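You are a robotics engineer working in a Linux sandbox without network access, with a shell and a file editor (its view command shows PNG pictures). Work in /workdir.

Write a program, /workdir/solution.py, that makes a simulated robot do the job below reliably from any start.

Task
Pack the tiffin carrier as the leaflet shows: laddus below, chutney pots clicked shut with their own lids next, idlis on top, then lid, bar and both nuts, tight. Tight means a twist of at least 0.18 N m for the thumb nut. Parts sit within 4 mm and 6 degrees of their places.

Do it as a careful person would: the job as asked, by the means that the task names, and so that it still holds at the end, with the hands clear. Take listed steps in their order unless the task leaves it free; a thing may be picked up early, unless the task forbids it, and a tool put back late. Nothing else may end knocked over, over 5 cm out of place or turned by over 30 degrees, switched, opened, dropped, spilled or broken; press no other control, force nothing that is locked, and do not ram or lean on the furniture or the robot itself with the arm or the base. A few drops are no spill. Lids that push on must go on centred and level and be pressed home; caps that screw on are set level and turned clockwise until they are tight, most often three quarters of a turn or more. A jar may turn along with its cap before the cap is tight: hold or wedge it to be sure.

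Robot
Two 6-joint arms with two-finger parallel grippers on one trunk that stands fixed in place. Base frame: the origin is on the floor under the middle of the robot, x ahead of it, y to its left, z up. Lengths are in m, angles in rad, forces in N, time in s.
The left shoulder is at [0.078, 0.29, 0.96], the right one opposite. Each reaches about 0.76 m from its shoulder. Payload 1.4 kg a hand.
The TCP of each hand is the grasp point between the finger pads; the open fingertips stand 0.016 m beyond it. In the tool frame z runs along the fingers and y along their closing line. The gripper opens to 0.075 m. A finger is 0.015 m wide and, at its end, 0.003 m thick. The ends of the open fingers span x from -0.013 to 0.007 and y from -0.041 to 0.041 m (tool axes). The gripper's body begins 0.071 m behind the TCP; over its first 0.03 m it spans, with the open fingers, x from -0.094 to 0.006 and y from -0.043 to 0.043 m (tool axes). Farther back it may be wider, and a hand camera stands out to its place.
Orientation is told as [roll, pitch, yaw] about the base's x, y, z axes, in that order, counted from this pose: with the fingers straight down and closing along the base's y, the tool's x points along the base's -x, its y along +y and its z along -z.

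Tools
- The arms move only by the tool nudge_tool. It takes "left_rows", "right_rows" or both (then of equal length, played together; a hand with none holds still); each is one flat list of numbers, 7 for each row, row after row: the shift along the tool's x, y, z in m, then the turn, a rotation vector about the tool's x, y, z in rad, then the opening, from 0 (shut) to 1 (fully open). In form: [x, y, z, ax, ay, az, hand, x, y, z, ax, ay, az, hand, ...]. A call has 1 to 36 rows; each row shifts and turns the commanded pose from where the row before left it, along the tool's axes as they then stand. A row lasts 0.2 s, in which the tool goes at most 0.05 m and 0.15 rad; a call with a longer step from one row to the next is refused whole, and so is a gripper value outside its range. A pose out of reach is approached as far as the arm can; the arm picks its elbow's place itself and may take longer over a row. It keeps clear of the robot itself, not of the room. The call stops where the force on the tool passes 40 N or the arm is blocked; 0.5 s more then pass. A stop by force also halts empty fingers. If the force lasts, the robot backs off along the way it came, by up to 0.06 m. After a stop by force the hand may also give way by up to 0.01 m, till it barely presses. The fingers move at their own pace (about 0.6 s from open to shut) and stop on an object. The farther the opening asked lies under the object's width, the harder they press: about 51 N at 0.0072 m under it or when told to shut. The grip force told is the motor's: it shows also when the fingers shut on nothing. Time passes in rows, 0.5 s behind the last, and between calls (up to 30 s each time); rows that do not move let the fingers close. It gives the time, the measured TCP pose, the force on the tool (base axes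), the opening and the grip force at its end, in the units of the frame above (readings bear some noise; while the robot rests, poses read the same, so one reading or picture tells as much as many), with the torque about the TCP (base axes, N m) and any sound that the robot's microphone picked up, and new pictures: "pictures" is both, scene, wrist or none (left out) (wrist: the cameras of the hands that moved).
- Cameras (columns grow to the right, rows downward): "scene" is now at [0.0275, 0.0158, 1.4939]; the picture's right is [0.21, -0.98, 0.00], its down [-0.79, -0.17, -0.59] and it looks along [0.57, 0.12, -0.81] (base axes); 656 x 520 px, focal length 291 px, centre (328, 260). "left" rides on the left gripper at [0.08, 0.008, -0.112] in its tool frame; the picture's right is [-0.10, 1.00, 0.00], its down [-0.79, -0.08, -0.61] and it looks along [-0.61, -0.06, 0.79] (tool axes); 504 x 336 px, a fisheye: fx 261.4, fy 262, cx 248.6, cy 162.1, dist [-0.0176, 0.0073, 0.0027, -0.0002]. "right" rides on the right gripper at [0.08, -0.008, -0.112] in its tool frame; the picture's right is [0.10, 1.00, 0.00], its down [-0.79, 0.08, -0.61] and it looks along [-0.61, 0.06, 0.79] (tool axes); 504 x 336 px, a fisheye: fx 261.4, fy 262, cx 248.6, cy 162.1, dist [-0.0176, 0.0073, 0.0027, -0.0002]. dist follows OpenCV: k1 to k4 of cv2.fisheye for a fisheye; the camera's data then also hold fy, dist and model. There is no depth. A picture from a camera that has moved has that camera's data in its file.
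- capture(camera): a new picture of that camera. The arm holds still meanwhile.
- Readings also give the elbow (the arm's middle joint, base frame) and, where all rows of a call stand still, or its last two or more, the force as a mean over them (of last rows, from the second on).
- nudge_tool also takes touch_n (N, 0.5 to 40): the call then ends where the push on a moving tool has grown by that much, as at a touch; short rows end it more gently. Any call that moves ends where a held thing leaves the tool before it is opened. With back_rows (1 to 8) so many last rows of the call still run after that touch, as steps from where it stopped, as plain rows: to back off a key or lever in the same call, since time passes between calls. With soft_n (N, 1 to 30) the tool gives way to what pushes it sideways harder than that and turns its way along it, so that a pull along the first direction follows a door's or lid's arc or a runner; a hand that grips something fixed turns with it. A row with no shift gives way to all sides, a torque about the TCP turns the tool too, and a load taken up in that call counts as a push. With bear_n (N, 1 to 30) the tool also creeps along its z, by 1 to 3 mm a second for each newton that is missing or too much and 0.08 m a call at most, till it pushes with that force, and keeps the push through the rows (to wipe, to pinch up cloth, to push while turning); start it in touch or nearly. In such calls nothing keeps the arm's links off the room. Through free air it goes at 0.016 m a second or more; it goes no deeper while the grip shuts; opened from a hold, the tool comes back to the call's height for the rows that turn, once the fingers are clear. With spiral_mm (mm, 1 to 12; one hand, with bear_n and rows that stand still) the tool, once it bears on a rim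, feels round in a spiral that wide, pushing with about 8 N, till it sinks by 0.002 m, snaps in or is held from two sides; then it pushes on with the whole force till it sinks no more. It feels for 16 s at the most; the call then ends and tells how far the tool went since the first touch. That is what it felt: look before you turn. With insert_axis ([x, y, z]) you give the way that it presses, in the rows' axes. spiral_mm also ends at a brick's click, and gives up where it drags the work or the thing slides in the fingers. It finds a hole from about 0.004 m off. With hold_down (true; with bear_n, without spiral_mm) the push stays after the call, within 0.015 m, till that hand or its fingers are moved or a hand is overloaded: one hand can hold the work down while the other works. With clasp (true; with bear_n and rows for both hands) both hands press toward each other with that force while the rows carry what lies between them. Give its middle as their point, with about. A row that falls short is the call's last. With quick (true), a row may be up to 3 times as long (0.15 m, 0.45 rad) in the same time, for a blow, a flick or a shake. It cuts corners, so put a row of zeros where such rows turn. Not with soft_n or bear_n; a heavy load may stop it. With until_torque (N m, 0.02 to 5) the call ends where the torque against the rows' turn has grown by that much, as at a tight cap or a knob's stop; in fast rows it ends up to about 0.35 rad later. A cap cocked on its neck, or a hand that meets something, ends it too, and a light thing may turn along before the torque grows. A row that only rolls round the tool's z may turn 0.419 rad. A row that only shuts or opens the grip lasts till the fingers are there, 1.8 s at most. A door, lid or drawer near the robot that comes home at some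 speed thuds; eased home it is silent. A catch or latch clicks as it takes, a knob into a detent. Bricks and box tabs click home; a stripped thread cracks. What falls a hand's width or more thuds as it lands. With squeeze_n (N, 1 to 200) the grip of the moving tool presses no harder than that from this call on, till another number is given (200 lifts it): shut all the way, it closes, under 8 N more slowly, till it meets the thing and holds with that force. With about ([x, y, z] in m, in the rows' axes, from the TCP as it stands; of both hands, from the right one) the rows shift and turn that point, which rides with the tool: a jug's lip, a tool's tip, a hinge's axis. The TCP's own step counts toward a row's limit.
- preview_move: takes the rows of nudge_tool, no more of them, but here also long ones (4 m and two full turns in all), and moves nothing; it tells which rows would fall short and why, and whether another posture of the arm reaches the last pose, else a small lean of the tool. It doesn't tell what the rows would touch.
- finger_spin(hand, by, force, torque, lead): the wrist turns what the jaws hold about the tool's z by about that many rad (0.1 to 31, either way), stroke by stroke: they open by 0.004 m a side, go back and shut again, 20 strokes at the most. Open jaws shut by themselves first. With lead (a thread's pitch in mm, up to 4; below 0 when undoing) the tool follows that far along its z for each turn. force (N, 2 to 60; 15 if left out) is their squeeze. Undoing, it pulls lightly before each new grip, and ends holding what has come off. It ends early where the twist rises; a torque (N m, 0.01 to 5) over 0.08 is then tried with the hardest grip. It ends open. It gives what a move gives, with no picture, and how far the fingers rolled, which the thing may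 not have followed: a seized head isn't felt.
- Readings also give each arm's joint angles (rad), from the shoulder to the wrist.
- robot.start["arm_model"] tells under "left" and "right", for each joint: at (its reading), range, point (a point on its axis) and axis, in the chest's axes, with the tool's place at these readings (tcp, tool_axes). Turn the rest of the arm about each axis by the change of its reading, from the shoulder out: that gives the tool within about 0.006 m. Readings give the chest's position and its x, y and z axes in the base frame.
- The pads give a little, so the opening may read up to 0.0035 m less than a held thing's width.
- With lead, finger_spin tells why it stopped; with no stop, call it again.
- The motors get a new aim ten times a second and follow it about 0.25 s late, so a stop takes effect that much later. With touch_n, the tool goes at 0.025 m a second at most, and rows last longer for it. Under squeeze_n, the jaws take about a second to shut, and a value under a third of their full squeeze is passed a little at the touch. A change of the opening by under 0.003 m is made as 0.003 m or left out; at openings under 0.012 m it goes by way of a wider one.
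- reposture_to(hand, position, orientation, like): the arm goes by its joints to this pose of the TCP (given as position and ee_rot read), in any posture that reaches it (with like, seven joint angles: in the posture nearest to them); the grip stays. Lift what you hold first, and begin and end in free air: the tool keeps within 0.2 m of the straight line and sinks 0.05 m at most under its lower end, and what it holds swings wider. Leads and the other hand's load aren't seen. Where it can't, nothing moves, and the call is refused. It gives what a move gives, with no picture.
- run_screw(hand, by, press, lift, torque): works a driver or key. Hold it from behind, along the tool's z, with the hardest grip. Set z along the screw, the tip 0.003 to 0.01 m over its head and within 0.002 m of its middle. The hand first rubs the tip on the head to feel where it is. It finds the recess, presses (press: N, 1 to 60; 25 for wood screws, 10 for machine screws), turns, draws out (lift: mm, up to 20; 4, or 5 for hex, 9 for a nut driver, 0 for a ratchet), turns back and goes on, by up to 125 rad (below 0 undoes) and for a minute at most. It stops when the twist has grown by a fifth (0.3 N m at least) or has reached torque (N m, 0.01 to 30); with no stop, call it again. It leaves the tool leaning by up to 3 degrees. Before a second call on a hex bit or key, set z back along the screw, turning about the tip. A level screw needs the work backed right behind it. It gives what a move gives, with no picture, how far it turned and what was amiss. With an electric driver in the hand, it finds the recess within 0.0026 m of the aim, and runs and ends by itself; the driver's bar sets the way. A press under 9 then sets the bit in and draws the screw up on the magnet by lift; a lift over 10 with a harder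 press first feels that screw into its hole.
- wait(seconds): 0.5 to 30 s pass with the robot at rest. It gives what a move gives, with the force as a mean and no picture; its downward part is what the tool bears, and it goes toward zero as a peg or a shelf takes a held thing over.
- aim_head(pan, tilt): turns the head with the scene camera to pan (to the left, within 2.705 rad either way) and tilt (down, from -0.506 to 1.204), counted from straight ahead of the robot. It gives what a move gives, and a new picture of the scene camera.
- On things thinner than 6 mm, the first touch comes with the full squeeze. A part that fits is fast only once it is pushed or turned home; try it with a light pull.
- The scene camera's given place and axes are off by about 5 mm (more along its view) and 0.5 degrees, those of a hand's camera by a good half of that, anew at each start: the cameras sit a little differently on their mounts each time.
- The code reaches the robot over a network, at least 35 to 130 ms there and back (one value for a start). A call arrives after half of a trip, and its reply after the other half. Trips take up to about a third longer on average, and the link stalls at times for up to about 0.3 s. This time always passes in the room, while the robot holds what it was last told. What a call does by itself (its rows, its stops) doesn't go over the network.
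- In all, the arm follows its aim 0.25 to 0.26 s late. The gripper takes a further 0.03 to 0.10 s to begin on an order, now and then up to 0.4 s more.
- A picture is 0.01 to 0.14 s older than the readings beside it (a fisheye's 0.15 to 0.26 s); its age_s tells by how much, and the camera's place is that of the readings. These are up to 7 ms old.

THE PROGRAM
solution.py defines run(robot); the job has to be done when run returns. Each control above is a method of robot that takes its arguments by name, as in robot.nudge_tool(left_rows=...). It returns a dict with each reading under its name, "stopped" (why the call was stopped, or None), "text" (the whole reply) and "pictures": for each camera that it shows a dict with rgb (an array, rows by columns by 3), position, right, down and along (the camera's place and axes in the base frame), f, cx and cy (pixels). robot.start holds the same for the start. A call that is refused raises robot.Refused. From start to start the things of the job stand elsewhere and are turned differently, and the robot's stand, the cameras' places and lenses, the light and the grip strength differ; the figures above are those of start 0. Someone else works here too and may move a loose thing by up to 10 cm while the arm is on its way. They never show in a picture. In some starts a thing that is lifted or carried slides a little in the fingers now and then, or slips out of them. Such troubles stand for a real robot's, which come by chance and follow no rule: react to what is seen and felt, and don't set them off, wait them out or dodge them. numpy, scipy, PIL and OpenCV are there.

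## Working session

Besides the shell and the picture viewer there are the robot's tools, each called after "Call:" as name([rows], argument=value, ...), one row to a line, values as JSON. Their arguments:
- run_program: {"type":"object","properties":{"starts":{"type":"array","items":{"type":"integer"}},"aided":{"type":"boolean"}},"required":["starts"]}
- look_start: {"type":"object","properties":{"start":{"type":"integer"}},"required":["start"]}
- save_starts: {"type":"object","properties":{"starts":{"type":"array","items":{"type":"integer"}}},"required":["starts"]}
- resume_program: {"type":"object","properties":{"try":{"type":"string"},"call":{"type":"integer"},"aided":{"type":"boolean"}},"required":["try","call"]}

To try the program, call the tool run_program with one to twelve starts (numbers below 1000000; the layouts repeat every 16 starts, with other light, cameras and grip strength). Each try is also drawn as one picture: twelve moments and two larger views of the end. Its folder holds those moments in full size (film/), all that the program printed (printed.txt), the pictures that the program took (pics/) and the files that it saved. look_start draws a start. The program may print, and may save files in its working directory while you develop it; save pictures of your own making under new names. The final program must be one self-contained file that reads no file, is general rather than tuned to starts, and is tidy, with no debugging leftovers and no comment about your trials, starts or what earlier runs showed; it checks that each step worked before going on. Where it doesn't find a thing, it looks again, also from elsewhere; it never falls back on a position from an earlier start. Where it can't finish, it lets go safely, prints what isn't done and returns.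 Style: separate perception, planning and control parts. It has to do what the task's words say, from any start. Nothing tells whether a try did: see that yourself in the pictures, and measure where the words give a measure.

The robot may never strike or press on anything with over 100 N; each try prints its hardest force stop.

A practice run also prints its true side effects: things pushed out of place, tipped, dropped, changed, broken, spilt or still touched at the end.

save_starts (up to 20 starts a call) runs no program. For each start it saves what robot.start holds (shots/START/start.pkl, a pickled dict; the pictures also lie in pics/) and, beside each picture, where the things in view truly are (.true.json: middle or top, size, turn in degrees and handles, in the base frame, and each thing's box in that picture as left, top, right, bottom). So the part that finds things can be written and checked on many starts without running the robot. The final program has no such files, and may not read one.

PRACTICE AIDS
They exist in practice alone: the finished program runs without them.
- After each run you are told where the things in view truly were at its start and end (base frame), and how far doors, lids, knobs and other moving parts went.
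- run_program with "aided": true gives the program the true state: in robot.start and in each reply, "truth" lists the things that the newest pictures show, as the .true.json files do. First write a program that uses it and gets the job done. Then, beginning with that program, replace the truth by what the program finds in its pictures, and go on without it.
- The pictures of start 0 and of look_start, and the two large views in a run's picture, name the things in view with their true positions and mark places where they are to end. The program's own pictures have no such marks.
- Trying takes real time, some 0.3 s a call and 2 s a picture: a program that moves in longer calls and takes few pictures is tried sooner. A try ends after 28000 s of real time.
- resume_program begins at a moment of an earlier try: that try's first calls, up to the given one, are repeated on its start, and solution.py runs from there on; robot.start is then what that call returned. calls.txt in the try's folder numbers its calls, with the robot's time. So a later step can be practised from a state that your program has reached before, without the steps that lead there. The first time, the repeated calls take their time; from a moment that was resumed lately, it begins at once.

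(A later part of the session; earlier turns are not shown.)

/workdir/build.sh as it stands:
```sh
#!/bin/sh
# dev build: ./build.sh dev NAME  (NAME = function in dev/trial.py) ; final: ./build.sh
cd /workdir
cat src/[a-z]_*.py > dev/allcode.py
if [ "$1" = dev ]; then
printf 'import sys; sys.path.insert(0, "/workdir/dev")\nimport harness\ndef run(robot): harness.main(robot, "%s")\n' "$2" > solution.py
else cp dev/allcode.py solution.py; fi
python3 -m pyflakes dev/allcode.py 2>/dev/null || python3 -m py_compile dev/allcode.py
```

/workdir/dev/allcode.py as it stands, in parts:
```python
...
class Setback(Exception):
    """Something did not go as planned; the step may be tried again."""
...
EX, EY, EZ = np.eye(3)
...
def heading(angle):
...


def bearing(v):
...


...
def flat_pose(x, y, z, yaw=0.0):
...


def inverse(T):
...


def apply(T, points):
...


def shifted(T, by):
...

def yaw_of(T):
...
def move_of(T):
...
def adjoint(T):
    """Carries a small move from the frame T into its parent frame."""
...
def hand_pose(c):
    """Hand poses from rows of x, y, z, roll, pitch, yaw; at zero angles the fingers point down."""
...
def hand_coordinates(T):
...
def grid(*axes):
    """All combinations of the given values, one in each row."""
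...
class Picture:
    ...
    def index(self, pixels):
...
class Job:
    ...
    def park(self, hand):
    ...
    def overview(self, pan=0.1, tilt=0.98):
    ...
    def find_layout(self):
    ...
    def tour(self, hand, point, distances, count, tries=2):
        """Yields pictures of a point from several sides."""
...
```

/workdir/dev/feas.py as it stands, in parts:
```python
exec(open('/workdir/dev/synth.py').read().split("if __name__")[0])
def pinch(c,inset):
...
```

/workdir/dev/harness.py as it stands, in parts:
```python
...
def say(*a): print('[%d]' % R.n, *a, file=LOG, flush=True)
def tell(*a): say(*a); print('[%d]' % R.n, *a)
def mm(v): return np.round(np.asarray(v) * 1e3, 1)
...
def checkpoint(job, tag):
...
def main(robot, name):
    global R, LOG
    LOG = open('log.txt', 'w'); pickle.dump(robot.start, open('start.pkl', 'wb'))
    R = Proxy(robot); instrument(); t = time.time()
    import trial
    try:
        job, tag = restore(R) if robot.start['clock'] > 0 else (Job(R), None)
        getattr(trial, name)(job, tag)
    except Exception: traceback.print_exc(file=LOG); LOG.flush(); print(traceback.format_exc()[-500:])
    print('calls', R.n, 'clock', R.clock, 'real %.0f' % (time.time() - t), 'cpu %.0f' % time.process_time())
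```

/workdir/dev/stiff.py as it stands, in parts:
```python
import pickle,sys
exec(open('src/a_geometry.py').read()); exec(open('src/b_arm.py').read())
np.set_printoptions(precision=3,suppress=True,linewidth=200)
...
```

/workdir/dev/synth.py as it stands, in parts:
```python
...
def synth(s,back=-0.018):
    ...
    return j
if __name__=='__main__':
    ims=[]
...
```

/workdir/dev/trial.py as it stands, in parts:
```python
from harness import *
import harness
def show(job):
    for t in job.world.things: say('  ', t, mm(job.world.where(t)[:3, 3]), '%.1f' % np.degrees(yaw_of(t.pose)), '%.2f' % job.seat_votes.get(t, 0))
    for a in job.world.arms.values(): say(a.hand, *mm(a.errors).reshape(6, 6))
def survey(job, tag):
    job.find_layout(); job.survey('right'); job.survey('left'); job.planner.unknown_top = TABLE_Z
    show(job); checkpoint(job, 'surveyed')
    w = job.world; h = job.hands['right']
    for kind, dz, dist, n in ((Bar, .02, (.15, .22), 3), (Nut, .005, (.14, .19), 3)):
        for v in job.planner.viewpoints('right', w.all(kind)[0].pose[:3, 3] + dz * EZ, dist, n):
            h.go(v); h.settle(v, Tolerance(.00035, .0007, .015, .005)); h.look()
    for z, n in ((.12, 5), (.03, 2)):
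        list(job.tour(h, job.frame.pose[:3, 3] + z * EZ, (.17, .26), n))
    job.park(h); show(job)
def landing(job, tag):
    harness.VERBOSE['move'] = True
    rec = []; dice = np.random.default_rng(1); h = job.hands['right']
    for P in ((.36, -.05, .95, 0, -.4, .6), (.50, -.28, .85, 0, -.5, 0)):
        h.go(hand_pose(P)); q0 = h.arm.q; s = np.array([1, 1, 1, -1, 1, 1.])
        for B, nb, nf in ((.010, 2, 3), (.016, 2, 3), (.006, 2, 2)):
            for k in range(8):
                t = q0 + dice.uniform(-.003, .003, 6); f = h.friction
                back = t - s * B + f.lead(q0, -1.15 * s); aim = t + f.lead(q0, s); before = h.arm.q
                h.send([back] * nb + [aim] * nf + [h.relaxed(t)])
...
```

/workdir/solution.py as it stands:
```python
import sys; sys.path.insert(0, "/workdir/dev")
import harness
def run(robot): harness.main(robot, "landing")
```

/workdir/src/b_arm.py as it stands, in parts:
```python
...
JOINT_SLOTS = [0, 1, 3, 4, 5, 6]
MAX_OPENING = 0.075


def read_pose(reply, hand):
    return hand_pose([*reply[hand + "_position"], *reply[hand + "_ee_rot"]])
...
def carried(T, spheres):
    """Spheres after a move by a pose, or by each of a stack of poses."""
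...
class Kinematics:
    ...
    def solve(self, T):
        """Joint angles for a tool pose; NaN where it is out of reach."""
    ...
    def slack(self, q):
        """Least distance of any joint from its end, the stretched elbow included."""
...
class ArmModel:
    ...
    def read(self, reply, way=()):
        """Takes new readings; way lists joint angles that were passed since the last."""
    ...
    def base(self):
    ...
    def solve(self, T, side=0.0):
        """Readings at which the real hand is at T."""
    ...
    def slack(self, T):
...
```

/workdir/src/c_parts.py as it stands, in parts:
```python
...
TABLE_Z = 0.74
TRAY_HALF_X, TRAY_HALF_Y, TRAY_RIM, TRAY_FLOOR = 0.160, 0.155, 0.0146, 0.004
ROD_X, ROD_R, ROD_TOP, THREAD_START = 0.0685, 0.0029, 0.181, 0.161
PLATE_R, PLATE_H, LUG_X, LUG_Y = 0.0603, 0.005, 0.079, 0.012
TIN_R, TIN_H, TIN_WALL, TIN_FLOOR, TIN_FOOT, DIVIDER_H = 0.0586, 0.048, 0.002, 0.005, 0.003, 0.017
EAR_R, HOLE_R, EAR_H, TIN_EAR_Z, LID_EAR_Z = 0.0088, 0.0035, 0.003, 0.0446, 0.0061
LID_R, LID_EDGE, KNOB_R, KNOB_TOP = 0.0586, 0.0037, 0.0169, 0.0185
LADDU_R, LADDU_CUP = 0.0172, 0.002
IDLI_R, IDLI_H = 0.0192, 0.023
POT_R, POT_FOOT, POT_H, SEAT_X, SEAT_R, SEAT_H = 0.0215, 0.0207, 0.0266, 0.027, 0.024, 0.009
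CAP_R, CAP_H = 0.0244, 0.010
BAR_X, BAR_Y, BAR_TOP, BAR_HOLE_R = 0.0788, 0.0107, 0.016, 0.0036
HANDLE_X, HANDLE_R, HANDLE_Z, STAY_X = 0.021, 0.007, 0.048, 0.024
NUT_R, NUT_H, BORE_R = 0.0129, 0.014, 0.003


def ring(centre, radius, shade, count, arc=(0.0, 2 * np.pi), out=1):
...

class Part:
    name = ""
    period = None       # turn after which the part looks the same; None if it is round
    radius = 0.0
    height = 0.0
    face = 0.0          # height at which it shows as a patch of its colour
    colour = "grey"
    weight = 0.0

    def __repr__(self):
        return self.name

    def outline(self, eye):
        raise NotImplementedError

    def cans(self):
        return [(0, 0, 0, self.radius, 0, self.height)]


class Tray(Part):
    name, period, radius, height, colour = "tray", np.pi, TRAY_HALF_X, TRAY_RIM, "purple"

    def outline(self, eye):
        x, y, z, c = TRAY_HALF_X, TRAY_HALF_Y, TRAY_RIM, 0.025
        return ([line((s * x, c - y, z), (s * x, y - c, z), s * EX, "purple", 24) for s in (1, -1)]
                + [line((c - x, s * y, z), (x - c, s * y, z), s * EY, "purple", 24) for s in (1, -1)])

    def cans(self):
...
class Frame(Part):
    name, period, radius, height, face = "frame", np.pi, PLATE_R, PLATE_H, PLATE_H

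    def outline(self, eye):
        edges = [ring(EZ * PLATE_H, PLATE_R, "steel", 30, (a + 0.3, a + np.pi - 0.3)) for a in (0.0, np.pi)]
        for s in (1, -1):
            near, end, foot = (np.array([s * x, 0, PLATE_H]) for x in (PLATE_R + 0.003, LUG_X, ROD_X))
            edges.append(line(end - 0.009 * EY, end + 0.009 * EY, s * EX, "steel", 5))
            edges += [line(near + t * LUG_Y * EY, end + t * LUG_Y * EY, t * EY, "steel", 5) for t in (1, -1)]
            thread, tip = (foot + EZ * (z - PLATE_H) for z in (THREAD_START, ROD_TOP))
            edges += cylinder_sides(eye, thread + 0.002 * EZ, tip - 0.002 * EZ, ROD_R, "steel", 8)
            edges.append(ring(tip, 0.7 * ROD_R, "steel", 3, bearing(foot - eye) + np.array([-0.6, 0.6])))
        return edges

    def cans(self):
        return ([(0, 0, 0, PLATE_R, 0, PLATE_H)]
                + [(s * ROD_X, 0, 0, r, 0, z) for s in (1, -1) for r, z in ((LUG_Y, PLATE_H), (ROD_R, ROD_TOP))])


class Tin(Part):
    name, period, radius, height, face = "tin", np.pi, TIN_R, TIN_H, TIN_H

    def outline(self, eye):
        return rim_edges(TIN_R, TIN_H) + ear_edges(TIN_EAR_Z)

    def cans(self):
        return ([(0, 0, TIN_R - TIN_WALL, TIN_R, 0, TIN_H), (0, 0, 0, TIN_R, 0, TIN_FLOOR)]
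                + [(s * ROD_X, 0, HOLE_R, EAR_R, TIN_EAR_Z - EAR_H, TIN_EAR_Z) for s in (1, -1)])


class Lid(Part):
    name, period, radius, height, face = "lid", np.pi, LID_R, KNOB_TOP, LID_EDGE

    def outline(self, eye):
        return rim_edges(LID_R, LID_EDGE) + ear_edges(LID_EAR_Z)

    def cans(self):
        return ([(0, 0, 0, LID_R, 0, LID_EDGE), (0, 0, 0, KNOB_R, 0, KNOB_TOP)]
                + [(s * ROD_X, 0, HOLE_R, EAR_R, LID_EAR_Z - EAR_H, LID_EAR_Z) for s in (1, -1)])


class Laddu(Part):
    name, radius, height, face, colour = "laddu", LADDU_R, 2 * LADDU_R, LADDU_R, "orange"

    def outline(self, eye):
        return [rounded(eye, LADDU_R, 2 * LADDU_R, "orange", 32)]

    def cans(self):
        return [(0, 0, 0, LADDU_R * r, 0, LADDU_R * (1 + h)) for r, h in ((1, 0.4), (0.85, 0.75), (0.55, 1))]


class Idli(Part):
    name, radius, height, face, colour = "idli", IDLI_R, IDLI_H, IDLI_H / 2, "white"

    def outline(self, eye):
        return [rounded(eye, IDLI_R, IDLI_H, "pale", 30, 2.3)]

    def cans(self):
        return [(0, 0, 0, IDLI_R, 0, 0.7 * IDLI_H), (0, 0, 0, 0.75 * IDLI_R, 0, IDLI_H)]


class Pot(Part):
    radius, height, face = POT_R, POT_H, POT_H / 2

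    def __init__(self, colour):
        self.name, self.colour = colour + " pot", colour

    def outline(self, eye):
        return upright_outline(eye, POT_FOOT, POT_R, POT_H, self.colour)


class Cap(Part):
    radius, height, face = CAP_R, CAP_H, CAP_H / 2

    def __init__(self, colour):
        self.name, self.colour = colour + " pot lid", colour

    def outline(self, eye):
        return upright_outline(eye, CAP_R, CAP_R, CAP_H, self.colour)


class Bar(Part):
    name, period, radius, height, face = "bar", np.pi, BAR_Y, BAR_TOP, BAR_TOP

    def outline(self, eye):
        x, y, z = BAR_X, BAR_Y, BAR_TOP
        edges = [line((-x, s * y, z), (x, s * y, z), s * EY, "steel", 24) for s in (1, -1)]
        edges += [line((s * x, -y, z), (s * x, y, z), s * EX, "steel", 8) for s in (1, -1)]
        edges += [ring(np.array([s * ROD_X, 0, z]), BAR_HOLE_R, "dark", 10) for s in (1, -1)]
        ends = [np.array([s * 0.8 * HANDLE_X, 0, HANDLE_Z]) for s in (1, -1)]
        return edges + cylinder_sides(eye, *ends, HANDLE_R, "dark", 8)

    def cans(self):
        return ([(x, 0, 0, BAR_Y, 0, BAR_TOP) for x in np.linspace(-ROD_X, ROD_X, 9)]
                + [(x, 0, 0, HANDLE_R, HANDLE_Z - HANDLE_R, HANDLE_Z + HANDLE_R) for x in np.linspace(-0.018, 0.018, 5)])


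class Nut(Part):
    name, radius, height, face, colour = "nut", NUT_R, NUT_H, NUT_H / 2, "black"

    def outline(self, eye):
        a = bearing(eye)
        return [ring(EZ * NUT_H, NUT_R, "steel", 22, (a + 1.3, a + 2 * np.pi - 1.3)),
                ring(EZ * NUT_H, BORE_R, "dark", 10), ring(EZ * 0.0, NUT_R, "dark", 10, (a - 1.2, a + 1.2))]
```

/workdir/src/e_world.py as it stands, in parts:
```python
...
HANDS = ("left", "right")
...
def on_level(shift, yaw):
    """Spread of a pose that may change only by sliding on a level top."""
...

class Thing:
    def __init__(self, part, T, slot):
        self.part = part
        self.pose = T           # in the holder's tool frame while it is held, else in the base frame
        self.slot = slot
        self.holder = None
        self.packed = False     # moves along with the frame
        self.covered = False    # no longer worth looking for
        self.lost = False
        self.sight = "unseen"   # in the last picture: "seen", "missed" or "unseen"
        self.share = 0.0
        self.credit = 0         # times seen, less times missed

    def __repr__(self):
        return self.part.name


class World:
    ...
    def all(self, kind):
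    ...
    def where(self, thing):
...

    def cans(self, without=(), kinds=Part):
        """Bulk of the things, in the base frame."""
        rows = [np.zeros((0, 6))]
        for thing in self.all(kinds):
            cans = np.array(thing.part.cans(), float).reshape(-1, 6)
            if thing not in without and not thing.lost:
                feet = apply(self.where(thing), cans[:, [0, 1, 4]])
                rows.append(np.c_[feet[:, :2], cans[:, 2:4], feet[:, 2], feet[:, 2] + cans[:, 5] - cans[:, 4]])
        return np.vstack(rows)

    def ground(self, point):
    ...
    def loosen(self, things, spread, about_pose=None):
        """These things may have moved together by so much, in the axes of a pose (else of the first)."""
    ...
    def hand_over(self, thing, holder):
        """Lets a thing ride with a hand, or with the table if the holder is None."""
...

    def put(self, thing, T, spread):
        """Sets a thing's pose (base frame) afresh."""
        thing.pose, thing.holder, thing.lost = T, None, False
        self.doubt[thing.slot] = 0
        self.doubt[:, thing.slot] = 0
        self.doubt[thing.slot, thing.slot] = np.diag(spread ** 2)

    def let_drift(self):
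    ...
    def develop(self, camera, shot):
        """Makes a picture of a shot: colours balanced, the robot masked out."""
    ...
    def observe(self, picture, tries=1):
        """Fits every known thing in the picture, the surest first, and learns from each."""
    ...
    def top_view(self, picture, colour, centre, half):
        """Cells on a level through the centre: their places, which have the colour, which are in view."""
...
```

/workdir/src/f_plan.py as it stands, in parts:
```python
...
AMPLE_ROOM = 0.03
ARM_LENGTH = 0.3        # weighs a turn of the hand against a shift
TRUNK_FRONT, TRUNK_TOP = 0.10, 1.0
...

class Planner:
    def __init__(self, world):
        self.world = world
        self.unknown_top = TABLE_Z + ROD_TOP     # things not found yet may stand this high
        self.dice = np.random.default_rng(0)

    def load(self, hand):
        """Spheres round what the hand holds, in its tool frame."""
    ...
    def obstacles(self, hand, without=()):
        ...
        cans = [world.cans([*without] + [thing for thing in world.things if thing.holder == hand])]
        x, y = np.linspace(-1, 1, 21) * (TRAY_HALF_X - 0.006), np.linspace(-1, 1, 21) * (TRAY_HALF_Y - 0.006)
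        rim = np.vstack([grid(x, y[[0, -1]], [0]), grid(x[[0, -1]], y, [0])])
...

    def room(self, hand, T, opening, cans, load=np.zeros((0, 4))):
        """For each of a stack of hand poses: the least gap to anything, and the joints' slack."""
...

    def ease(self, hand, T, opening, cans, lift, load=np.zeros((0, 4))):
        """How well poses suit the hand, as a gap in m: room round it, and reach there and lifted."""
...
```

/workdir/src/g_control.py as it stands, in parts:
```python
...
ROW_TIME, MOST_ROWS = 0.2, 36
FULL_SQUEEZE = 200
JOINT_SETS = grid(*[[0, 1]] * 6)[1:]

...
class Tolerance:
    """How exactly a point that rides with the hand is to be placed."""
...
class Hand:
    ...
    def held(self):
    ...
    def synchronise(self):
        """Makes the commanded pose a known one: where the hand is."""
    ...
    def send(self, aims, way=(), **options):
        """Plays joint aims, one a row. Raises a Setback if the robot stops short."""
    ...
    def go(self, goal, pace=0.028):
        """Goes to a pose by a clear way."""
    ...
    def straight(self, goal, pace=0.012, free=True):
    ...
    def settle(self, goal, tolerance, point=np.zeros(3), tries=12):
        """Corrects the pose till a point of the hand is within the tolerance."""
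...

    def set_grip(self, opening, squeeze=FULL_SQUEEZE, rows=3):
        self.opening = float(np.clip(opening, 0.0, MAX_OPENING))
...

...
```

View /workdir/dev/v.png

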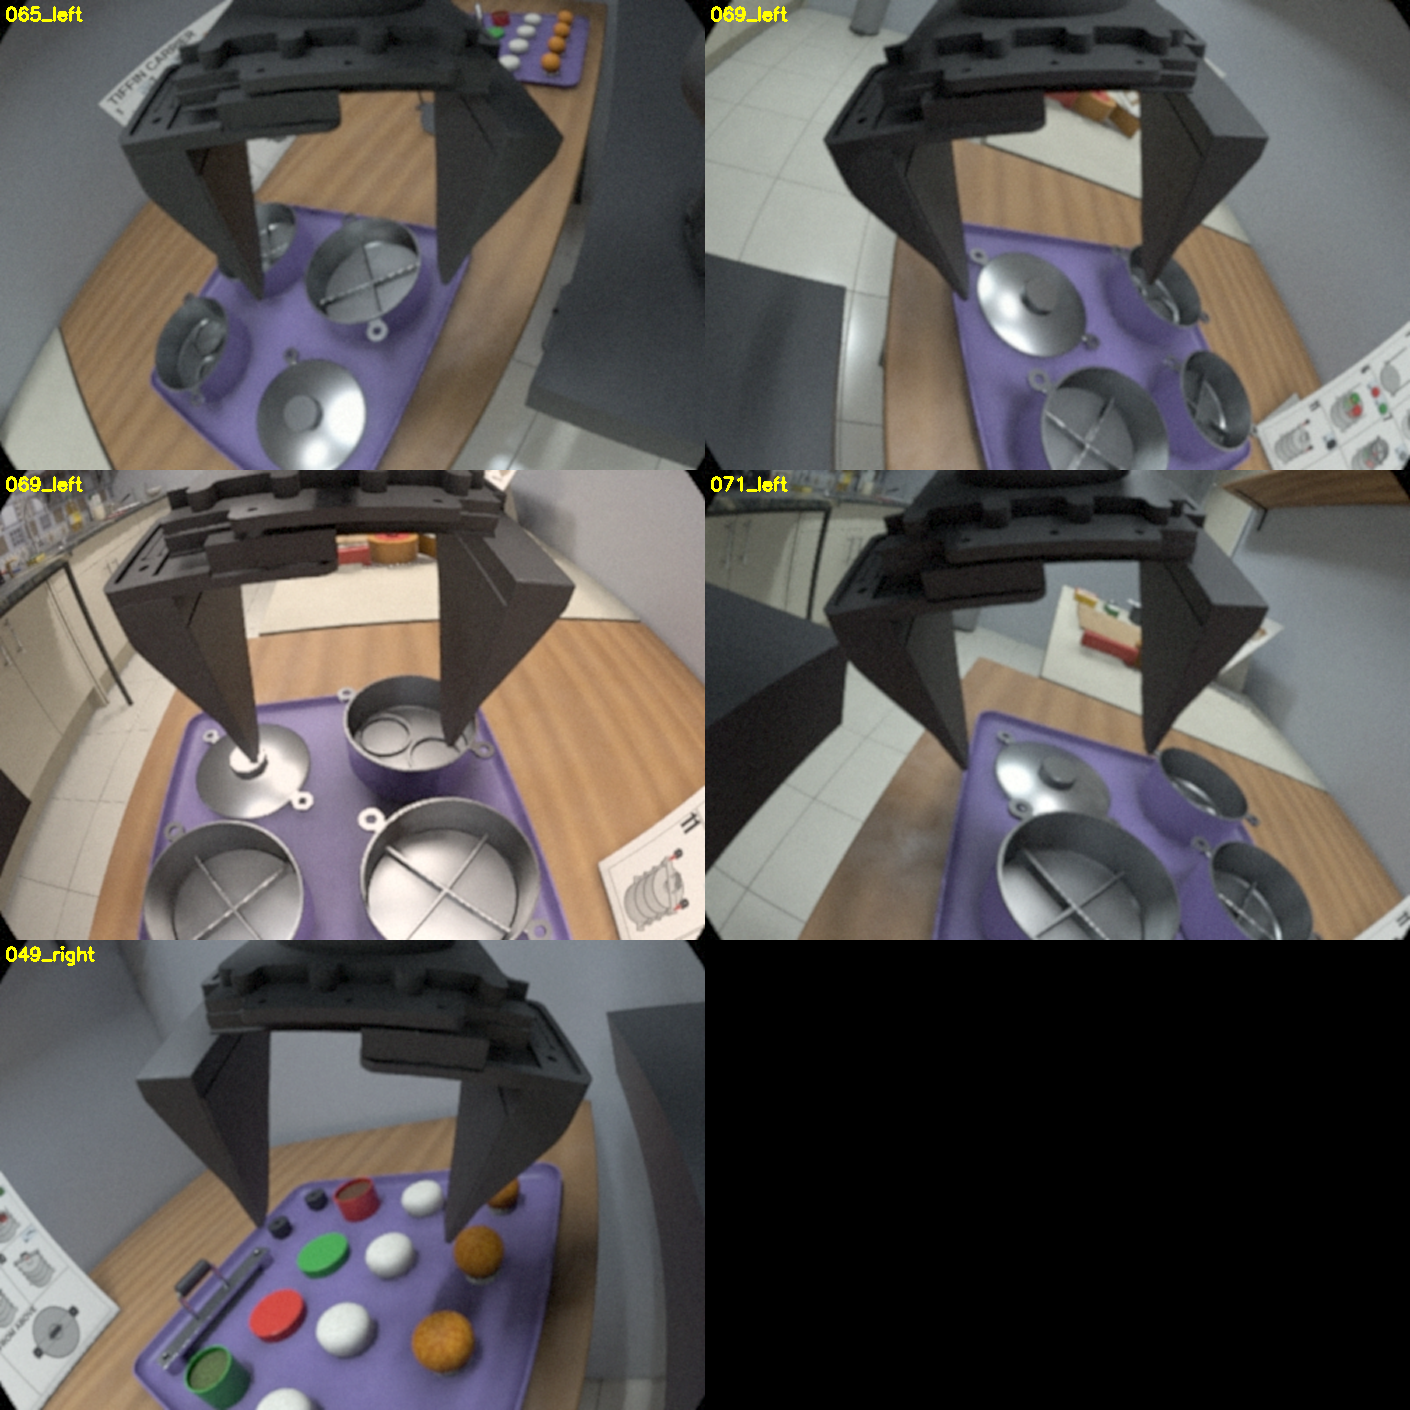

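```bash
cd /workdir; python3 - <<'E'
import re
p='src/c_parts.py'; s=open(p).read()
s=s.replace('''class Part:
    name = ""''','''def pinches(c, inset, lowest=0.002):
    """Hand poses (rows of coordinates) with the pads on a point, this far from the fingers' ends."""
    T = hand_pose(c) @ pose(p=[0.4 * inset - 0.0005, 0, inset - FINGERTIP[0, 2]])
    T[:, 2, 3] += np.maximum(lowest - carried(T, np.c_[FINGERTIP, [0, 0]])[..., 2].min(1), 0)
    return T


def upright_pinches(z, inset, lowest=0.002, rolls=(0.0,), step=1):
    return pinches(grid([0], [0], [z], rolls, -TILTS[::step], [0]), inset, lowest)


class Part:
    name = ""''')
s=s.replace('''    weight = 0.0

    def __repr__(self):
        return self.name
''','''    weight = 0.0
    width = 0.0         # between the fingers
    squeeze = FULL_SQUEEZE
    spare = 0.014       # by how much the fingers stand wider on their way to it

    def __repr__(self):
        return self.name

    def turns(self):
        """The turns after which it looks the same."""
        return np.array([flat_pose(0, 0, 0, a) for a in np.arange(0, 2 * np.pi - 0.01, self.period or np.pi / 12)])

    def holds(self):
        """Poses of a hand that holds it, but for those turns."""
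        raise NotImplementedError

    def fittings(self):
        """Cans inside it that fingers must keep off."""
        return []
''')
s=s.replace('''NUT_R, NUT_H, BORE_R = 0.0129, 0.014, 0.003
''','''NUT_R, NUT_H, BORE_R = 0.0129, 0.014, 0.003
TILTS = np.arange(0.0, 0.95, 0.1)       # how far the fingers may lean away from the arm
''')
s=s.replace('''"frame", np.pi, PLATE_R, PLATE_H, PLATE_H
''','''"frame", np.pi, PLATE_R, PLATE_H, PLATE_H
    width, spare, weight = 2 * ROD_R, 0.024, 1.5

    def holds(self):
        return pinches(grid([ROD_X], [0], [0.145], [0], -TILTS[1::2], np.arange(24) * np.pi / 12), 0.010)
''')
s=s.replace('''"tin", np.pi, TIN_R, TIN_H, TIN_H
''','''"tin", np.pi, TIN_R, TIN_H, TIN_H
    width, spare, weight, hole = TIN_WALL, 0.016, 0.8, TIN_EAR_Z - EAR_H

    def holds(self):
        a, side, tilt = grid(np.radians(np.arange(60, 121, 10)), [1, -1], TILTS).T
        wall = (TIN_R - TIN_WALL) * heading(a) + EZ * (TIN_H - 0.014)
        return pinches(np.c_[wall, 0 * a, -tilt, a + side * np.pi / 2], 0.006)
''')
s=s.replace('''class Lid(Part):''','''class DividedTin(Tin):
    name = "divided tin"

    def fittings(self):
        return [(*xy, 0, 0.0015, 0, DIVIDER_H) for t in np.linspace(-0.054, 0.054, 28) for xy in ((t, 0), (0, t))]


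class PotTin(Tin):
    name = "pot tin"


class Lid(Part):''')
s=s.replace('''"lid", np.pi, LID_R, KNOB_TOP, LID_EDGE
''','''"lid", np.pi, LID_R, KNOB_TOP, LID_EDGE
    width, weight, hole = 2 * KNOB_R, 0.5, LID_EAR_Z - EAR_H

    def holds(self):
        return pinches(grid([0], [0], [0.013], [0], -TILTS, np.arange(12) * np.pi / 12), 0.003, 0.0085)
''')
s=s.replace('''2 * LADDU_R, LADDU_R, "orange"
''','''2 * LADDU_R, LADDU_R, "orange"
    width, squeeze = 2 * LADDU_R, SOFT_SQUEEZE

    def holds(self):
        return upright_pinches(LADDU_R, 0.005, rolls=(-0.3, -0.15, 0.0, 0.15, 0.3), step=2)
''')
s=s.replace('''IDLI_H, IDLI_H / 2, "white"
''','''IDLI_H, IDLI_H / 2, "white"
    width, squeeze = 2 * IDLI_R, SOFT_SQUEEZE

    def holds(self):
        return upright_pinches(IDLI_H / 2, 0.005, rolls=(-0.12, 0.0, 0.12))
''')
s=s.replace('''        self.name, self.colour = colour + " pot", colour
''','''        self.name, self.colour = colour + " pot", colour

    def holds(self):
        return upright_pinches(POT_H - 0.008, 0.005)
''').replace('''POT_R, POT_H, POT_H / 2
''','''POT_R, POT_H, POT_H / 2
    width, squeeze, spare = 2 * POT_R, LIGHT_SQUEEZE, 0.012
''')
s=s.replace('''        self.name, self.colour = colour + " pot lid", colour
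''','''        self.name, self.colour = colour + " pot lid", colour

    def holds(self):
        return upright_pinches(0.005, 0.003, 0.0015)
''').replace('''CAP_R, CAP_H, CAP_H / 2
''','''CAP_R, CAP_H, CAP_H / 2
    width, squeeze, spare = 2 * CAP_R, LIGHT_SQUEEZE, 0.011
''')
s=s.replace('''"bar", np.pi, BAR_Y, BAR_TOP, BAR_TOP
''','''"bar", np.pi, BAR_Y, BAR_TOP, BAR_TOP
    width, weight, hole = 0.052, 0.5, 0.010

    def holds(self):
        return pinches(grid([0], [0], [HANDLE_Z - 0.004], [0], -TILTS, [np.pi / 2]), 0.008)
''')
s=s.replace('''NUT_H, NUT_H / 2, "black"
''','''NUT_H, NUT_H / 2, "black"
    width, hole = 2 * NUT_R, 0.0

    def holds(self):
        return upright_pinches(0.007, 0.003, 0.003)
''')
open(p,'w').write(s)
p='src/b_arm.py'; s=open(p).read()
s=s.replace('''MAX_OPENING = 0.075
''','''MAX_OPENING = 0.075
FULL_SQUEEZE, LIGHT_SQUEEZE, SOFT_SQUEEZE = 200, 12, 3
FINGERTIP = np.array([[0.007, 0.0, 0.016], [-0.008, 0.0, 0.016]])
''')
open(p,'w').write(s)
p='src/g_control.py'; s=open(p).read()
s=s.replace('FULL_SQUEEZE = 200\n','')
open(p,'w').write(s)

p='src/e_world.py'; s=open(p).read()
s=s.replace('''    def cans(self, without=(), kinds=Part):
        """Bulk of the things, in the base frame."""
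        rows = [np.zeros((0, 6))]
        for thing in self.all(kinds):
            cans = np.array(thing.part.cans(), float).reshape(-1, 6)
            if thing not in without and not thing.lost:
                feet = apply(self.where(thing), cans[:, [0, 1, 4]])
                rows.append(np.c_[feet[:, :2], cans[:, 2:4], feet[:, 2], feet[:, 2] + cans[:, 5] - cans[:, 4]])
        return np.vstack(rows)
''','''    def cans(self, without=()):
        """Bulk of the things, in the base frame."""
        return np.vstack([placed_cans([], np.eye(4))] + [placed_cans(thing.part.cans(), self.where(thing))
                                                         for thing in self.things if not (thing in without or thing.lost)])
''')
s=s.replace('''class Thing:''','''def placed_cans(cans, T):
    cans = np.array(cans, float).reshape(-1, 6)
    feet = apply(T, cans[:, [0, 1, 4]])
    return np.c_[feet[:, :2], cans[:, 2:4], feet[:, 2], feet[:, 2] + cans[:, 5] - cans[:, 4]]


class Thing:''')
s=s.replace('''    def put(self, thing, T, spread):
        """Sets a thing's pose (base frame) afresh."""
        thing.pose, thing.holder, thing.lost = T, None, False
        self.doubt[thing.slot] = 0
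        self.doubt[:, thing.slot] = 0
        self.doubt[thing.slot, thing.slot] = np.diag(spread ** 2)
''','''    def put(self, thing, T, spread, on=None):
        """Sets a thing's pose (base frame) afresh; if it rests on another, it shares that one's doubt."""
        thing.pose, thing.holder, thing.lost = T, None, False
        J = np.zeros((6, len(self.doubt)))
        if on:
            J[:, on.slot] = adjoint(inverse(T) @ on.pose)
        self.doubt[thing.slot] = J @ self.doubt
        self.doubt[:, thing.slot] = self.doubt @ J.T
        self.doubt[thing.slot, thing.slot] += np.diag(spread ** 2)

    def set_down(self, thing, z):
        """A thing has come to stand level on the table or a tray, about where it was let go."""
        T = self.where(thing)
        self.put(thing, flat_pose(*T[:2, 3], z, yaw_of(T)), on_level(0.003, 0.05 if thing.part.period else 0.0))
''')
open(p,'w').write(s)

p='src/f_plan.py'; s=open(p).read()
s=s.replace('''        x, y = np.linspace(-1, 1, 21)''','''        cans += [placed_cans(thing.part.fittings(), thing.pose) for thing in world.things if thing.packed and not thing.covered]
        x, y = np.linspace(-1, 1, 21)''')
s=s[:s.index('    def ease(')]+'''    def ease(self, hand, T, opening, cans, lift):
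        """How well poses suit the hand, as a gap in m: room round it, and reach there and lifted."""
        arm = self.world.arms[hand]
        raised = T.copy()
        raised[..., 2, 3] += lift
        q = arm.solve(T)
        ease = 0.1 * np.minimum(arm.kin.slack(q), arm.slack(raised) + 0.02) - 0.001
        fit = ease > 0
        ease[fit] = np.minimum(ease[fit], self.room(hand, T[fit], opening, cans)[0])
        return np.minimum(ease, 0.012 + 0.1 * ease) - 0.0003 * np.nan_to_num(4 * q[..., 4] ** 2 + q[..., 5] ** 2)

    def goal_ease(self, hand, thing, goal, holds):
        """Ease of each hold at a goal, for each turn of the thing."""
        T = goal.pose @ thing.part.turns()[:, None] @ holds
        return self.ease(hand, T, thing.part.width + LET_GO, self.obstacles(hand, [thing]), goal.lift)

    def best_hold(self, hand, thing, goals):
        """The ease, the hold (in the thing's frame) and the goal that suit the hand best."""
        part = thing.part
        holds, turns = part.holds(), part.turns()
        at_start = self.ease(hand, thing.pose @ turns[:, None] @ holds, part.width + part.spare,
                             self.obstacles(hand, [thing]), HOVER)
        at_goals = np.array([self.goal_ease(hand, thing, goal, holds).max(0) for goal in goals])
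        ease = -0.003 * np.logaddexp(-at_start.max(0) / 0.003, -at_goals / 0.003)
        i, j = np.unravel_index(ease.argmax(), ease.shape)
        return ease[i, j], turns[at_start[:, j].argmax()] @ holds[j], goals[i]

    def best_turn(self, hand, thing, goal):
        """The goal of a held thing, turned as suits the hand best."""
        ease = self.goal_ease(hand, thing, goal, inverse(thing.pose)[None])[:, 0]
        return goal.moved(thing.part.turns()[ease.argmax()])


'''
s=s.replace('''class Planner:''','''class Goal:
    """A place for a thing, on another thing or else in the base frame; it is reached from this far above."""

    def __init__(self, base, offset, lift):
        self.base, self.offset, self.lift = base, offset, lift

    @property
    def pose(self):
        return self.base.pose @ self.offset if self.base else self.offset

    def moved(self, by):
        return Goal(self.base, self.offset @ by, self.lift)

    def above(self, height):
        return self.pose @ pose(p=EZ * height)


class Planner:''')
s=s.replace('''ARM_LENGTH = 0.3 ''','''HOVER = 0.035           # a hand stops this far above a thing to look at it
LET_GO = 0.006          # and opens by this much to let it go
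ARM_LENGTH = 0.3 ''')
open(p,'w').write(s)

p='src/g_control.py'; s=open(p).read()
s=s[:s.index('    def set_grip(')]+'''    def set_grip(self, opening, squeeze=FULL_SQUEEZE):
        if not self.in_step:
            self.synchronise()
        self.opening = float(np.clip(opening, 0.0, MAX_OPENING))
        options = {} if squeeze == self.squeeze else {"squeeze_n": squeeze}
        self.squeeze = squeeze
        self.send([self.aim] * 2, **options)

    def look(self, tries=1):
        picture = self.world.develop(self.name, self.robot.capture(camera=self.name)["pictures"][self.name])
        self.world.observe(picture, tries)
        return picture

    # ---- holding ----

    def bringing(self, T):
        """The pose of the hand that brings what it holds to T."""
        return T @ inverse(self.held.pose)

    def shut_on(self, thing, hold):
        """Shuts the fingers, which draws the thing to their middle."""
        self.set_grip(0.0, thing.part.squeeze)
        if not -0.005 < self.width - thing.part.width < 0.004:
            raise Setback(f"the {self.name} hand did not get hold of the {thing}")
        self.world.hand_over(thing, self.name)
        thing.pose = shifted(thing.pose, -EY * (thing.pose @ hold)[1, 3])
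        self.world.loosen([thing], np.array([0.0004, 0.001, 0.0004, 0.03, 0.015, 0.03]), self.at)

    def let_go(self):
        thing = self.held
        self.world.hand_over(thing, None)
        self.set_grip(max(self.width, thing.part.width) + max(LET_GO, 0.5 * thing.part.spare), self.squeeze)

    def rise(self, height):
        self.straight(shifted(self.at, EZ * height))


'''
open(p,'w').write(s)

open('src/i_steps.py','w').write('''ROUGH, FAIR, EXACT = (Tolerance(*limits) for limits in ((0.0018, 0.002, 0.03, 0.03), (0.0009, 0.0012, 0.025, 0.02),
                                                        (0.00035, 0.0012, 0.02, 0.005)))
TIN_STEP = TIN_H - TIN_FOOT
FOOD_RING = 0.032


class Packer(Job):
    def table_edge(self, y):
        """How far ahead the table begins."""
        world, picture = self.world, self.overview()
        first_tray = min(tray.pose[0, 3] for tray in self.trays.values()) - TRAY_HALF_X
        places, wood, free = world.top_view(picture, "wood", np.array([first_tray - 0.04, y, TABLE_Z]), 0.09)
        wooden = wood.sum(1) > 0.8 * free.sum(1) + 10
        return places[wooden.argmax(), 0, 0] + 0.01 if wooden.any() else first_tray

    def work_spot(self):
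        """Where both arms reach over the frame."""
        y = max(apply(self.trays["right"].pose, [-0.13, TRAY_HALF_Y, 0])[1] + 0.085, -0.06)
        spot = np.array([max(self.table_edge(y) + 0.07, 0.27), y, TABLE_Z])
        return flat_pose(*spot, bearing(spot - self.world.arms["right"].kin.shoulder) - np.pi / 2)

    def pick(self, hand, thing, hold):
        world, part = self.world, thing.part
        hand.opening = part.width + part.spare
        hand.go(shifted(thing.pose @ hold, EZ * HOVER))
        hand.look()
        if thing.sight == "missed":
            raise Setback(f"the {thing} is not where it was")
        hand.straight(shifted(thing.pose @ hold, EZ * 0.001))
        hand.settle(thing.pose @ hold, FAIR, tries=6)
        hand.look()
        hand.shut_on(thing, hold)
        hand.rise(0.02)
        hand.look(2)

    def move_frame(self):
        frame, goal = self.frame, Goal(None, self.work_spot(), 0.02)
        choices = [(*self.planner.best_hold(name, frame, [goal]), hand) for name, hand in self.hands.items()]
        _, hold, _, hand = max(choices, key=lambda choice: choice[0])
        self.pick(hand, frame, hold)
        goal = self.planner.best_turn(hand.name, frame, goal)
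        hand.go(hand.bringing(goal.above(0.015)), 0.016)
        hand.look(2)
        hand.straight(hand.bringing(goal.above(-0.002)), 0.004, free=False)
        hand.let_go()
        self.world.set_down(frame, TABLE_Z)
        hand.rise(0.05)
        hand.look(2)
        return hand

    def sort_tins(self):
        tins = sorted(self.world.all(Tin), key=lambda tin: -self.seat_votes.get(tin, 0.0))
        for tin in tins:
            tin.part = PotTin() if tin is tins[0] else DividedTin()

    def rod_goal(self, part, z):
        return Goal(self.frame, pose(p=EZ * z), ROD_TOP - part.hole - z + 0.012)

    def fetch(self, hand, kind, goals):
        loose = [thing for thing in self.world.all(kind) if not thing.packed]
        choices = [(*self.planner.best_hold(hand.name, thing, goals), thing) for thing in loose]
        _, hold, goal, thing = max(choices, key=lambda choice: choice[0])
        self.pick(hand, thing, hold)
        return thing, self.planner.best_turn(hand.name, thing, goal)
''')
s=open('dev/harness.py').read().replace('(Job(R), None)','(Packer(R), None)'); open('dev/harness.py','w').write(s)
open('dev/trial.py','w').write('''from harness import *
import harness
def show(job):
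    for t in job.world.things: say('  ', t, mm(job.world.where(t)[:3, 3]), '%.1f' % np.degrees(yaw_of(t.pose)), '%.2f' % job.seat_votes.get(t, 0))
    for a in job.world.arms.values(): say(a.hand, *mm(a.errors).reshape(6, 6))
def rel(job, thing, goal): return mm(move_of(inverse(goal.pose) @ job.world.where(thing)))
def first(job, tag):
    w = job.world
    if tag is None:
        job.find_layout(); job.survey('right'); job.survey('left'); job.planner.unknown_top = TABLE_Z; job.sort_tins()
        show(job); checkpoint(job, 'surveyed')
    if tag in (None, 'surveyed'):
        h = job.move_frame(); tell('frame', mm(job.frame.pose[:3, 3]), np.degrees(yaw_of(job.frame.pose)))
        for h in sorted(job.hands.values(), key=lambda x: x is not h):
            list(job.tour(h, job.frame.pose[:3, 3] + .12 * EZ, (.17, .26), 3)); job.park(h)
        checkpoint(job, 'frame')
    h = job.hands['left']
    tin, goal = job.fetch(h, DividedTin, [job.rod_goal(Tin(), PLATE_H)])
    h.go(h.bringing(goal.above(goal.lift)), .02); h.look(2); say(rel(job, tin, goal))
    job.cur = tin, goal; checkpoint(job, 'hover')
    for k in range(3):
        h.settle(h.bringing(goal.above(goal.lift - .009)), EXACT, apply(tin.pose, EZ * tin.part.hole), 20); h.look(); say(rel(job, tin, goal))
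    checkpoint(job, 'aligned')
''')
E
./build.sh dev first; cat > dev/q.py <<'E'
exec(open('/workdir/dev/synth.py').read().split("if __name__")[0].replace('Job(f)','Packer(f)'))
for s in (0,1,6,11):
    j=synth(s); w=j.world; t0=time.time()
    x=min(t.pose[0,3] for t in j.trays.values())-.16-.04
    j.table_edge=lambda y:x
    g=Goal(None,j.work_spot(),.02); print(s,j.frame.pose[:2,3],g.pose[:2,3],np.degrees(yaw_of(g.pose)))
    for h in HANDS:
        e,hold,_=j.planner.best_hold(h,j.frame,[g]); print(' ',h,e*1e3,hand_coordinates(j.frame.pose@hold),time.time()-t0)
    j.frame.pose=g.pose
    for t in w.all(Tin)+w.all(Lid):
        e,hold,_=j.planner.best_hold('left',t,[j.rod_goal(t.part,.005 if isinstance(t.part,Tin) else .14)]); print('   ',t,e*1e3,hand_coordinates(hold),time.time()-t0)
E
python3 dev/q.py
```

```text
0 [0.55 0.17] [0.41 0.1 ] -40.91787230967901
  left 10.357694333136015 [ 0.54  0.11  0.89 -0.   -0.9  -1.31] 0.028339624404907227
  right 9.943643019076907 [ 0.54  0.09  0.89 -0.   -0.9   0.79] 0.052730560302734375
    tin 10.376612432785937 [ 0.    0.06  0.04  0.   -0.8  -0.17] 0.08623385429382324
    tin 9.440159583342483 [ 0.   -0.06  0.04 -0.   -0.6   0.17] 0.11804342269897461
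    tin 9.175378116702344 [ 0.01 -0.06  0.04  0.   -0.8   0.35] 0.14815282821655273
    lid 10.632767575614864 [-0.01  0.    0.02  0.   -0.8   0.  ] 0.1839466094970703
1 [0.38 0.08] [0.27 0.06] -29.969427992842245
  left 11.924891358667143 [ 0.45  0.08  0.89 -0.   -0.9  -1.47] 0.032828569412231445
  right 11.615464849467367 [ 0.32  0.09  0.89  0.   -0.9   1.94] 0.06560420989990234
    tin 10.435738926248437 [ 0.01  0.06  0.04  0.   -0.7  -0.35] 0.10568833351135254
    tin 10.04969967681207 [ 0.01  0.06  0.04  0.   -0.8  -0.35] 0.1359856128692627
    tin 9.52282607574773 [-0.02 -0.05  0.04  0.   -0.3  -0.35] 0.16572809219360352
    lid 10.373050343343966 [-0.01  0.    0.03 -0.   -0.6  -0.26] 0.19657278060913086
6 [ 0.54 -0.04] [ 0.41 -0.06] -55.82907139405776
  left 10.002809256075246 [ 0.48 -0.07  0.89  0.   -0.9  -0.45] 0.026526689529418945
  right 9.737295398336306 [ 0.47 -0.07  0.89  0.   -0.7   0.07] 0.055310964584350586
    tin 10.879868152085557 [ 0.01  0.06  0.04  0.   -0.8  -0.35] 0.1000359058380127
    tin 9.587632166343079 [ 0.   -0.06  0.04 -0.   -0.6   0.17] 0.13954997062683105
    tin 9.636438606091016 [ 0.   -0.06  0.04 -0.   -0.8   0.17] 0.1762251853942871
    lid 11.018842696827098 [-0.01  0.    0.03  0.   -0.7  -0.26] 0.21593475341796875
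11 [0.44 0.14] [0.32 0.07] -34.90791575051666
  left 11.076088857525036 [ 0.48  0.2   0.89  0.   -0.9  -0.38] 0.031124353408813477
  right 9.602722368378567 [ 0.39  0.08  0.89  0.   -0.7   0.4 ] 0.06101226806640625
    tin 10.591644413661218 [ 0.01  0.06  0.04  0.   -0.7  -0.35] 0.1026768684387207
    tin 9.665393551676027 [-0.01 -0.05  0.04  0.   -0.3  -0.17] 0.14172744750976562
    tin 9.249550451617436 [-0.01 -0.05  0.04  0.   -0.3  -0.17] 0.17746734619140625
    lid 10.663586843047394 [-0.01  0.    0.03 -0.   -0.6  -0.26] 0.21587467193603516
```

```bash
cd /workdir; python3 - <<'E'
p='src/f_plan.py'; s=open(p).read()
s=s.replace('''        return np.minimum(ease, 0.012 + 0.1 * ease) - 0.0003 * np.nan_to_num(4 * q[..., 4] ** 2 + q[..., 5] ** 2)
''','''        awkward = 0.0003 * np.nan_to_num(4 * q[..., 4] ** 2 + q[..., 5] ** 2) + 0.014 * (1 + T[..., 2, 2])
        return np.minimum(ease, 0.009 + 0.1 * ease) - awkward * np.clip(ease / 0.01, 0.2, 1.0)
''')
open(p,'w').write(s)
E
./build.sh dev first; python3 dev/q.py
```

```text
0 [0.55 0.17] [0.41 0.1 ] -40.91787230967901
  left 4.76335813442968 [ 0.54  0.24  0.89 -0.   -0.5  -1.05] 0.024222373962402344
  right 1.6461825748662067 [ 0.54  0.09  0.89 -0.   -0.9   0.79] 0.04614114761352539
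    tin 6.00299365893115 [-0.01 -0.06  0.04  0.   -0.2  -0.17] 0.07864809036254883
    tin 4.488218142621204 [ 0.   -0.06  0.04  0.   -0.5   0.17] 0.1053006649017334
    tin 2.7041019516264857 [ 0.01 -0.06  0.04  0.   -0.7   0.35] 0.1299276351928711
    lid 5.9438254528316845 [-0.   -0.    0.03 -0.   -0.3   0.26] 0.15825724601745605
1 [0.38 0.08] [0.27 0.06] -29.969427992842245
  left 7.042943603437386 [ 0.31  0.1   0.89  0.   -0.1  -1.2 ] 0.023569822311401367
  right 5.989046018213653 [ 0.32  0.09  0.89  0.   -0.3   1.68] 0.04793858528137207
    tin 6.296092996393228 [-0.02  0.05  0.04  0.   -0.1   0.35] 0.08204412460327148
    tin 6.312487751191433 [-0.01 -0.06  0.04  0.    0.   -0.17] 0.11501717567443848
    tin 6.119484888772853 [-0.02 -0.05  0.04  0.   -0.2  -0.35] 0.1476736068725586
    lid 6.766472460093326 [-0.   -0.    0.03 -0.   -0.1   1.57] 0.18104076385498047
6 [ 0.54 -0.04] [ 0.41 -0.06] -55.82907139405776
  left 3.050414331468485 [ 0.48 -0.07  0.89  0.   -0.7  -0.45] 0.021994590759277344
  right 5.069246465788639 [ 0.48 -0.08  0.89 -0.   -0.3   0.33] 0.044074058532714844
    tin 5.419039525197435 [-0.02 -0.05  0.04  0.   -0.3  -0.35] 0.08686614036560059
    tin 4.9141514619348765 [-0.02 -0.05  0.04  0.   -0.4  -0.17] 0.11691951751708984
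    tin 4.499128771690664 [ 0.   -0.06  0.04  0.   -0.5   0.17] 0.14622044563293457
    lid 5.325244412393035 [-0.01  0.    0.03  0.   -0.5  -0.26] 0.1865096092224121
11 [0.44 0.14] [0.32 0.07] -34.90791575051666
  left 6.601377155302375 [ 0.4   0.09  0.89 -0.   -0.3  -0.65] 0.03621411323547363
  right 4.235898503929756 [ 0.4   0.08  0.89  0.   -0.5   0.66] 0.07072162628173828
    tin 6.35342025866207 [-0.02  0.05  0.04  0.   -0.1   0.35] 0.12008333206176758
    tin 6.091178653091476 [-0.02 -0.05  0.04  0.   -0.1  -0.35] 0.16417193412780762
    tin 5.638121723790922 [-0.02 -0.05  0.04  0.   -0.2  -0.35] 0.20205473899841309
    lid 6.767281151313374 [-0.    0.    0.03  0.   -0.2   0.  ] 0.23431730270385742
```

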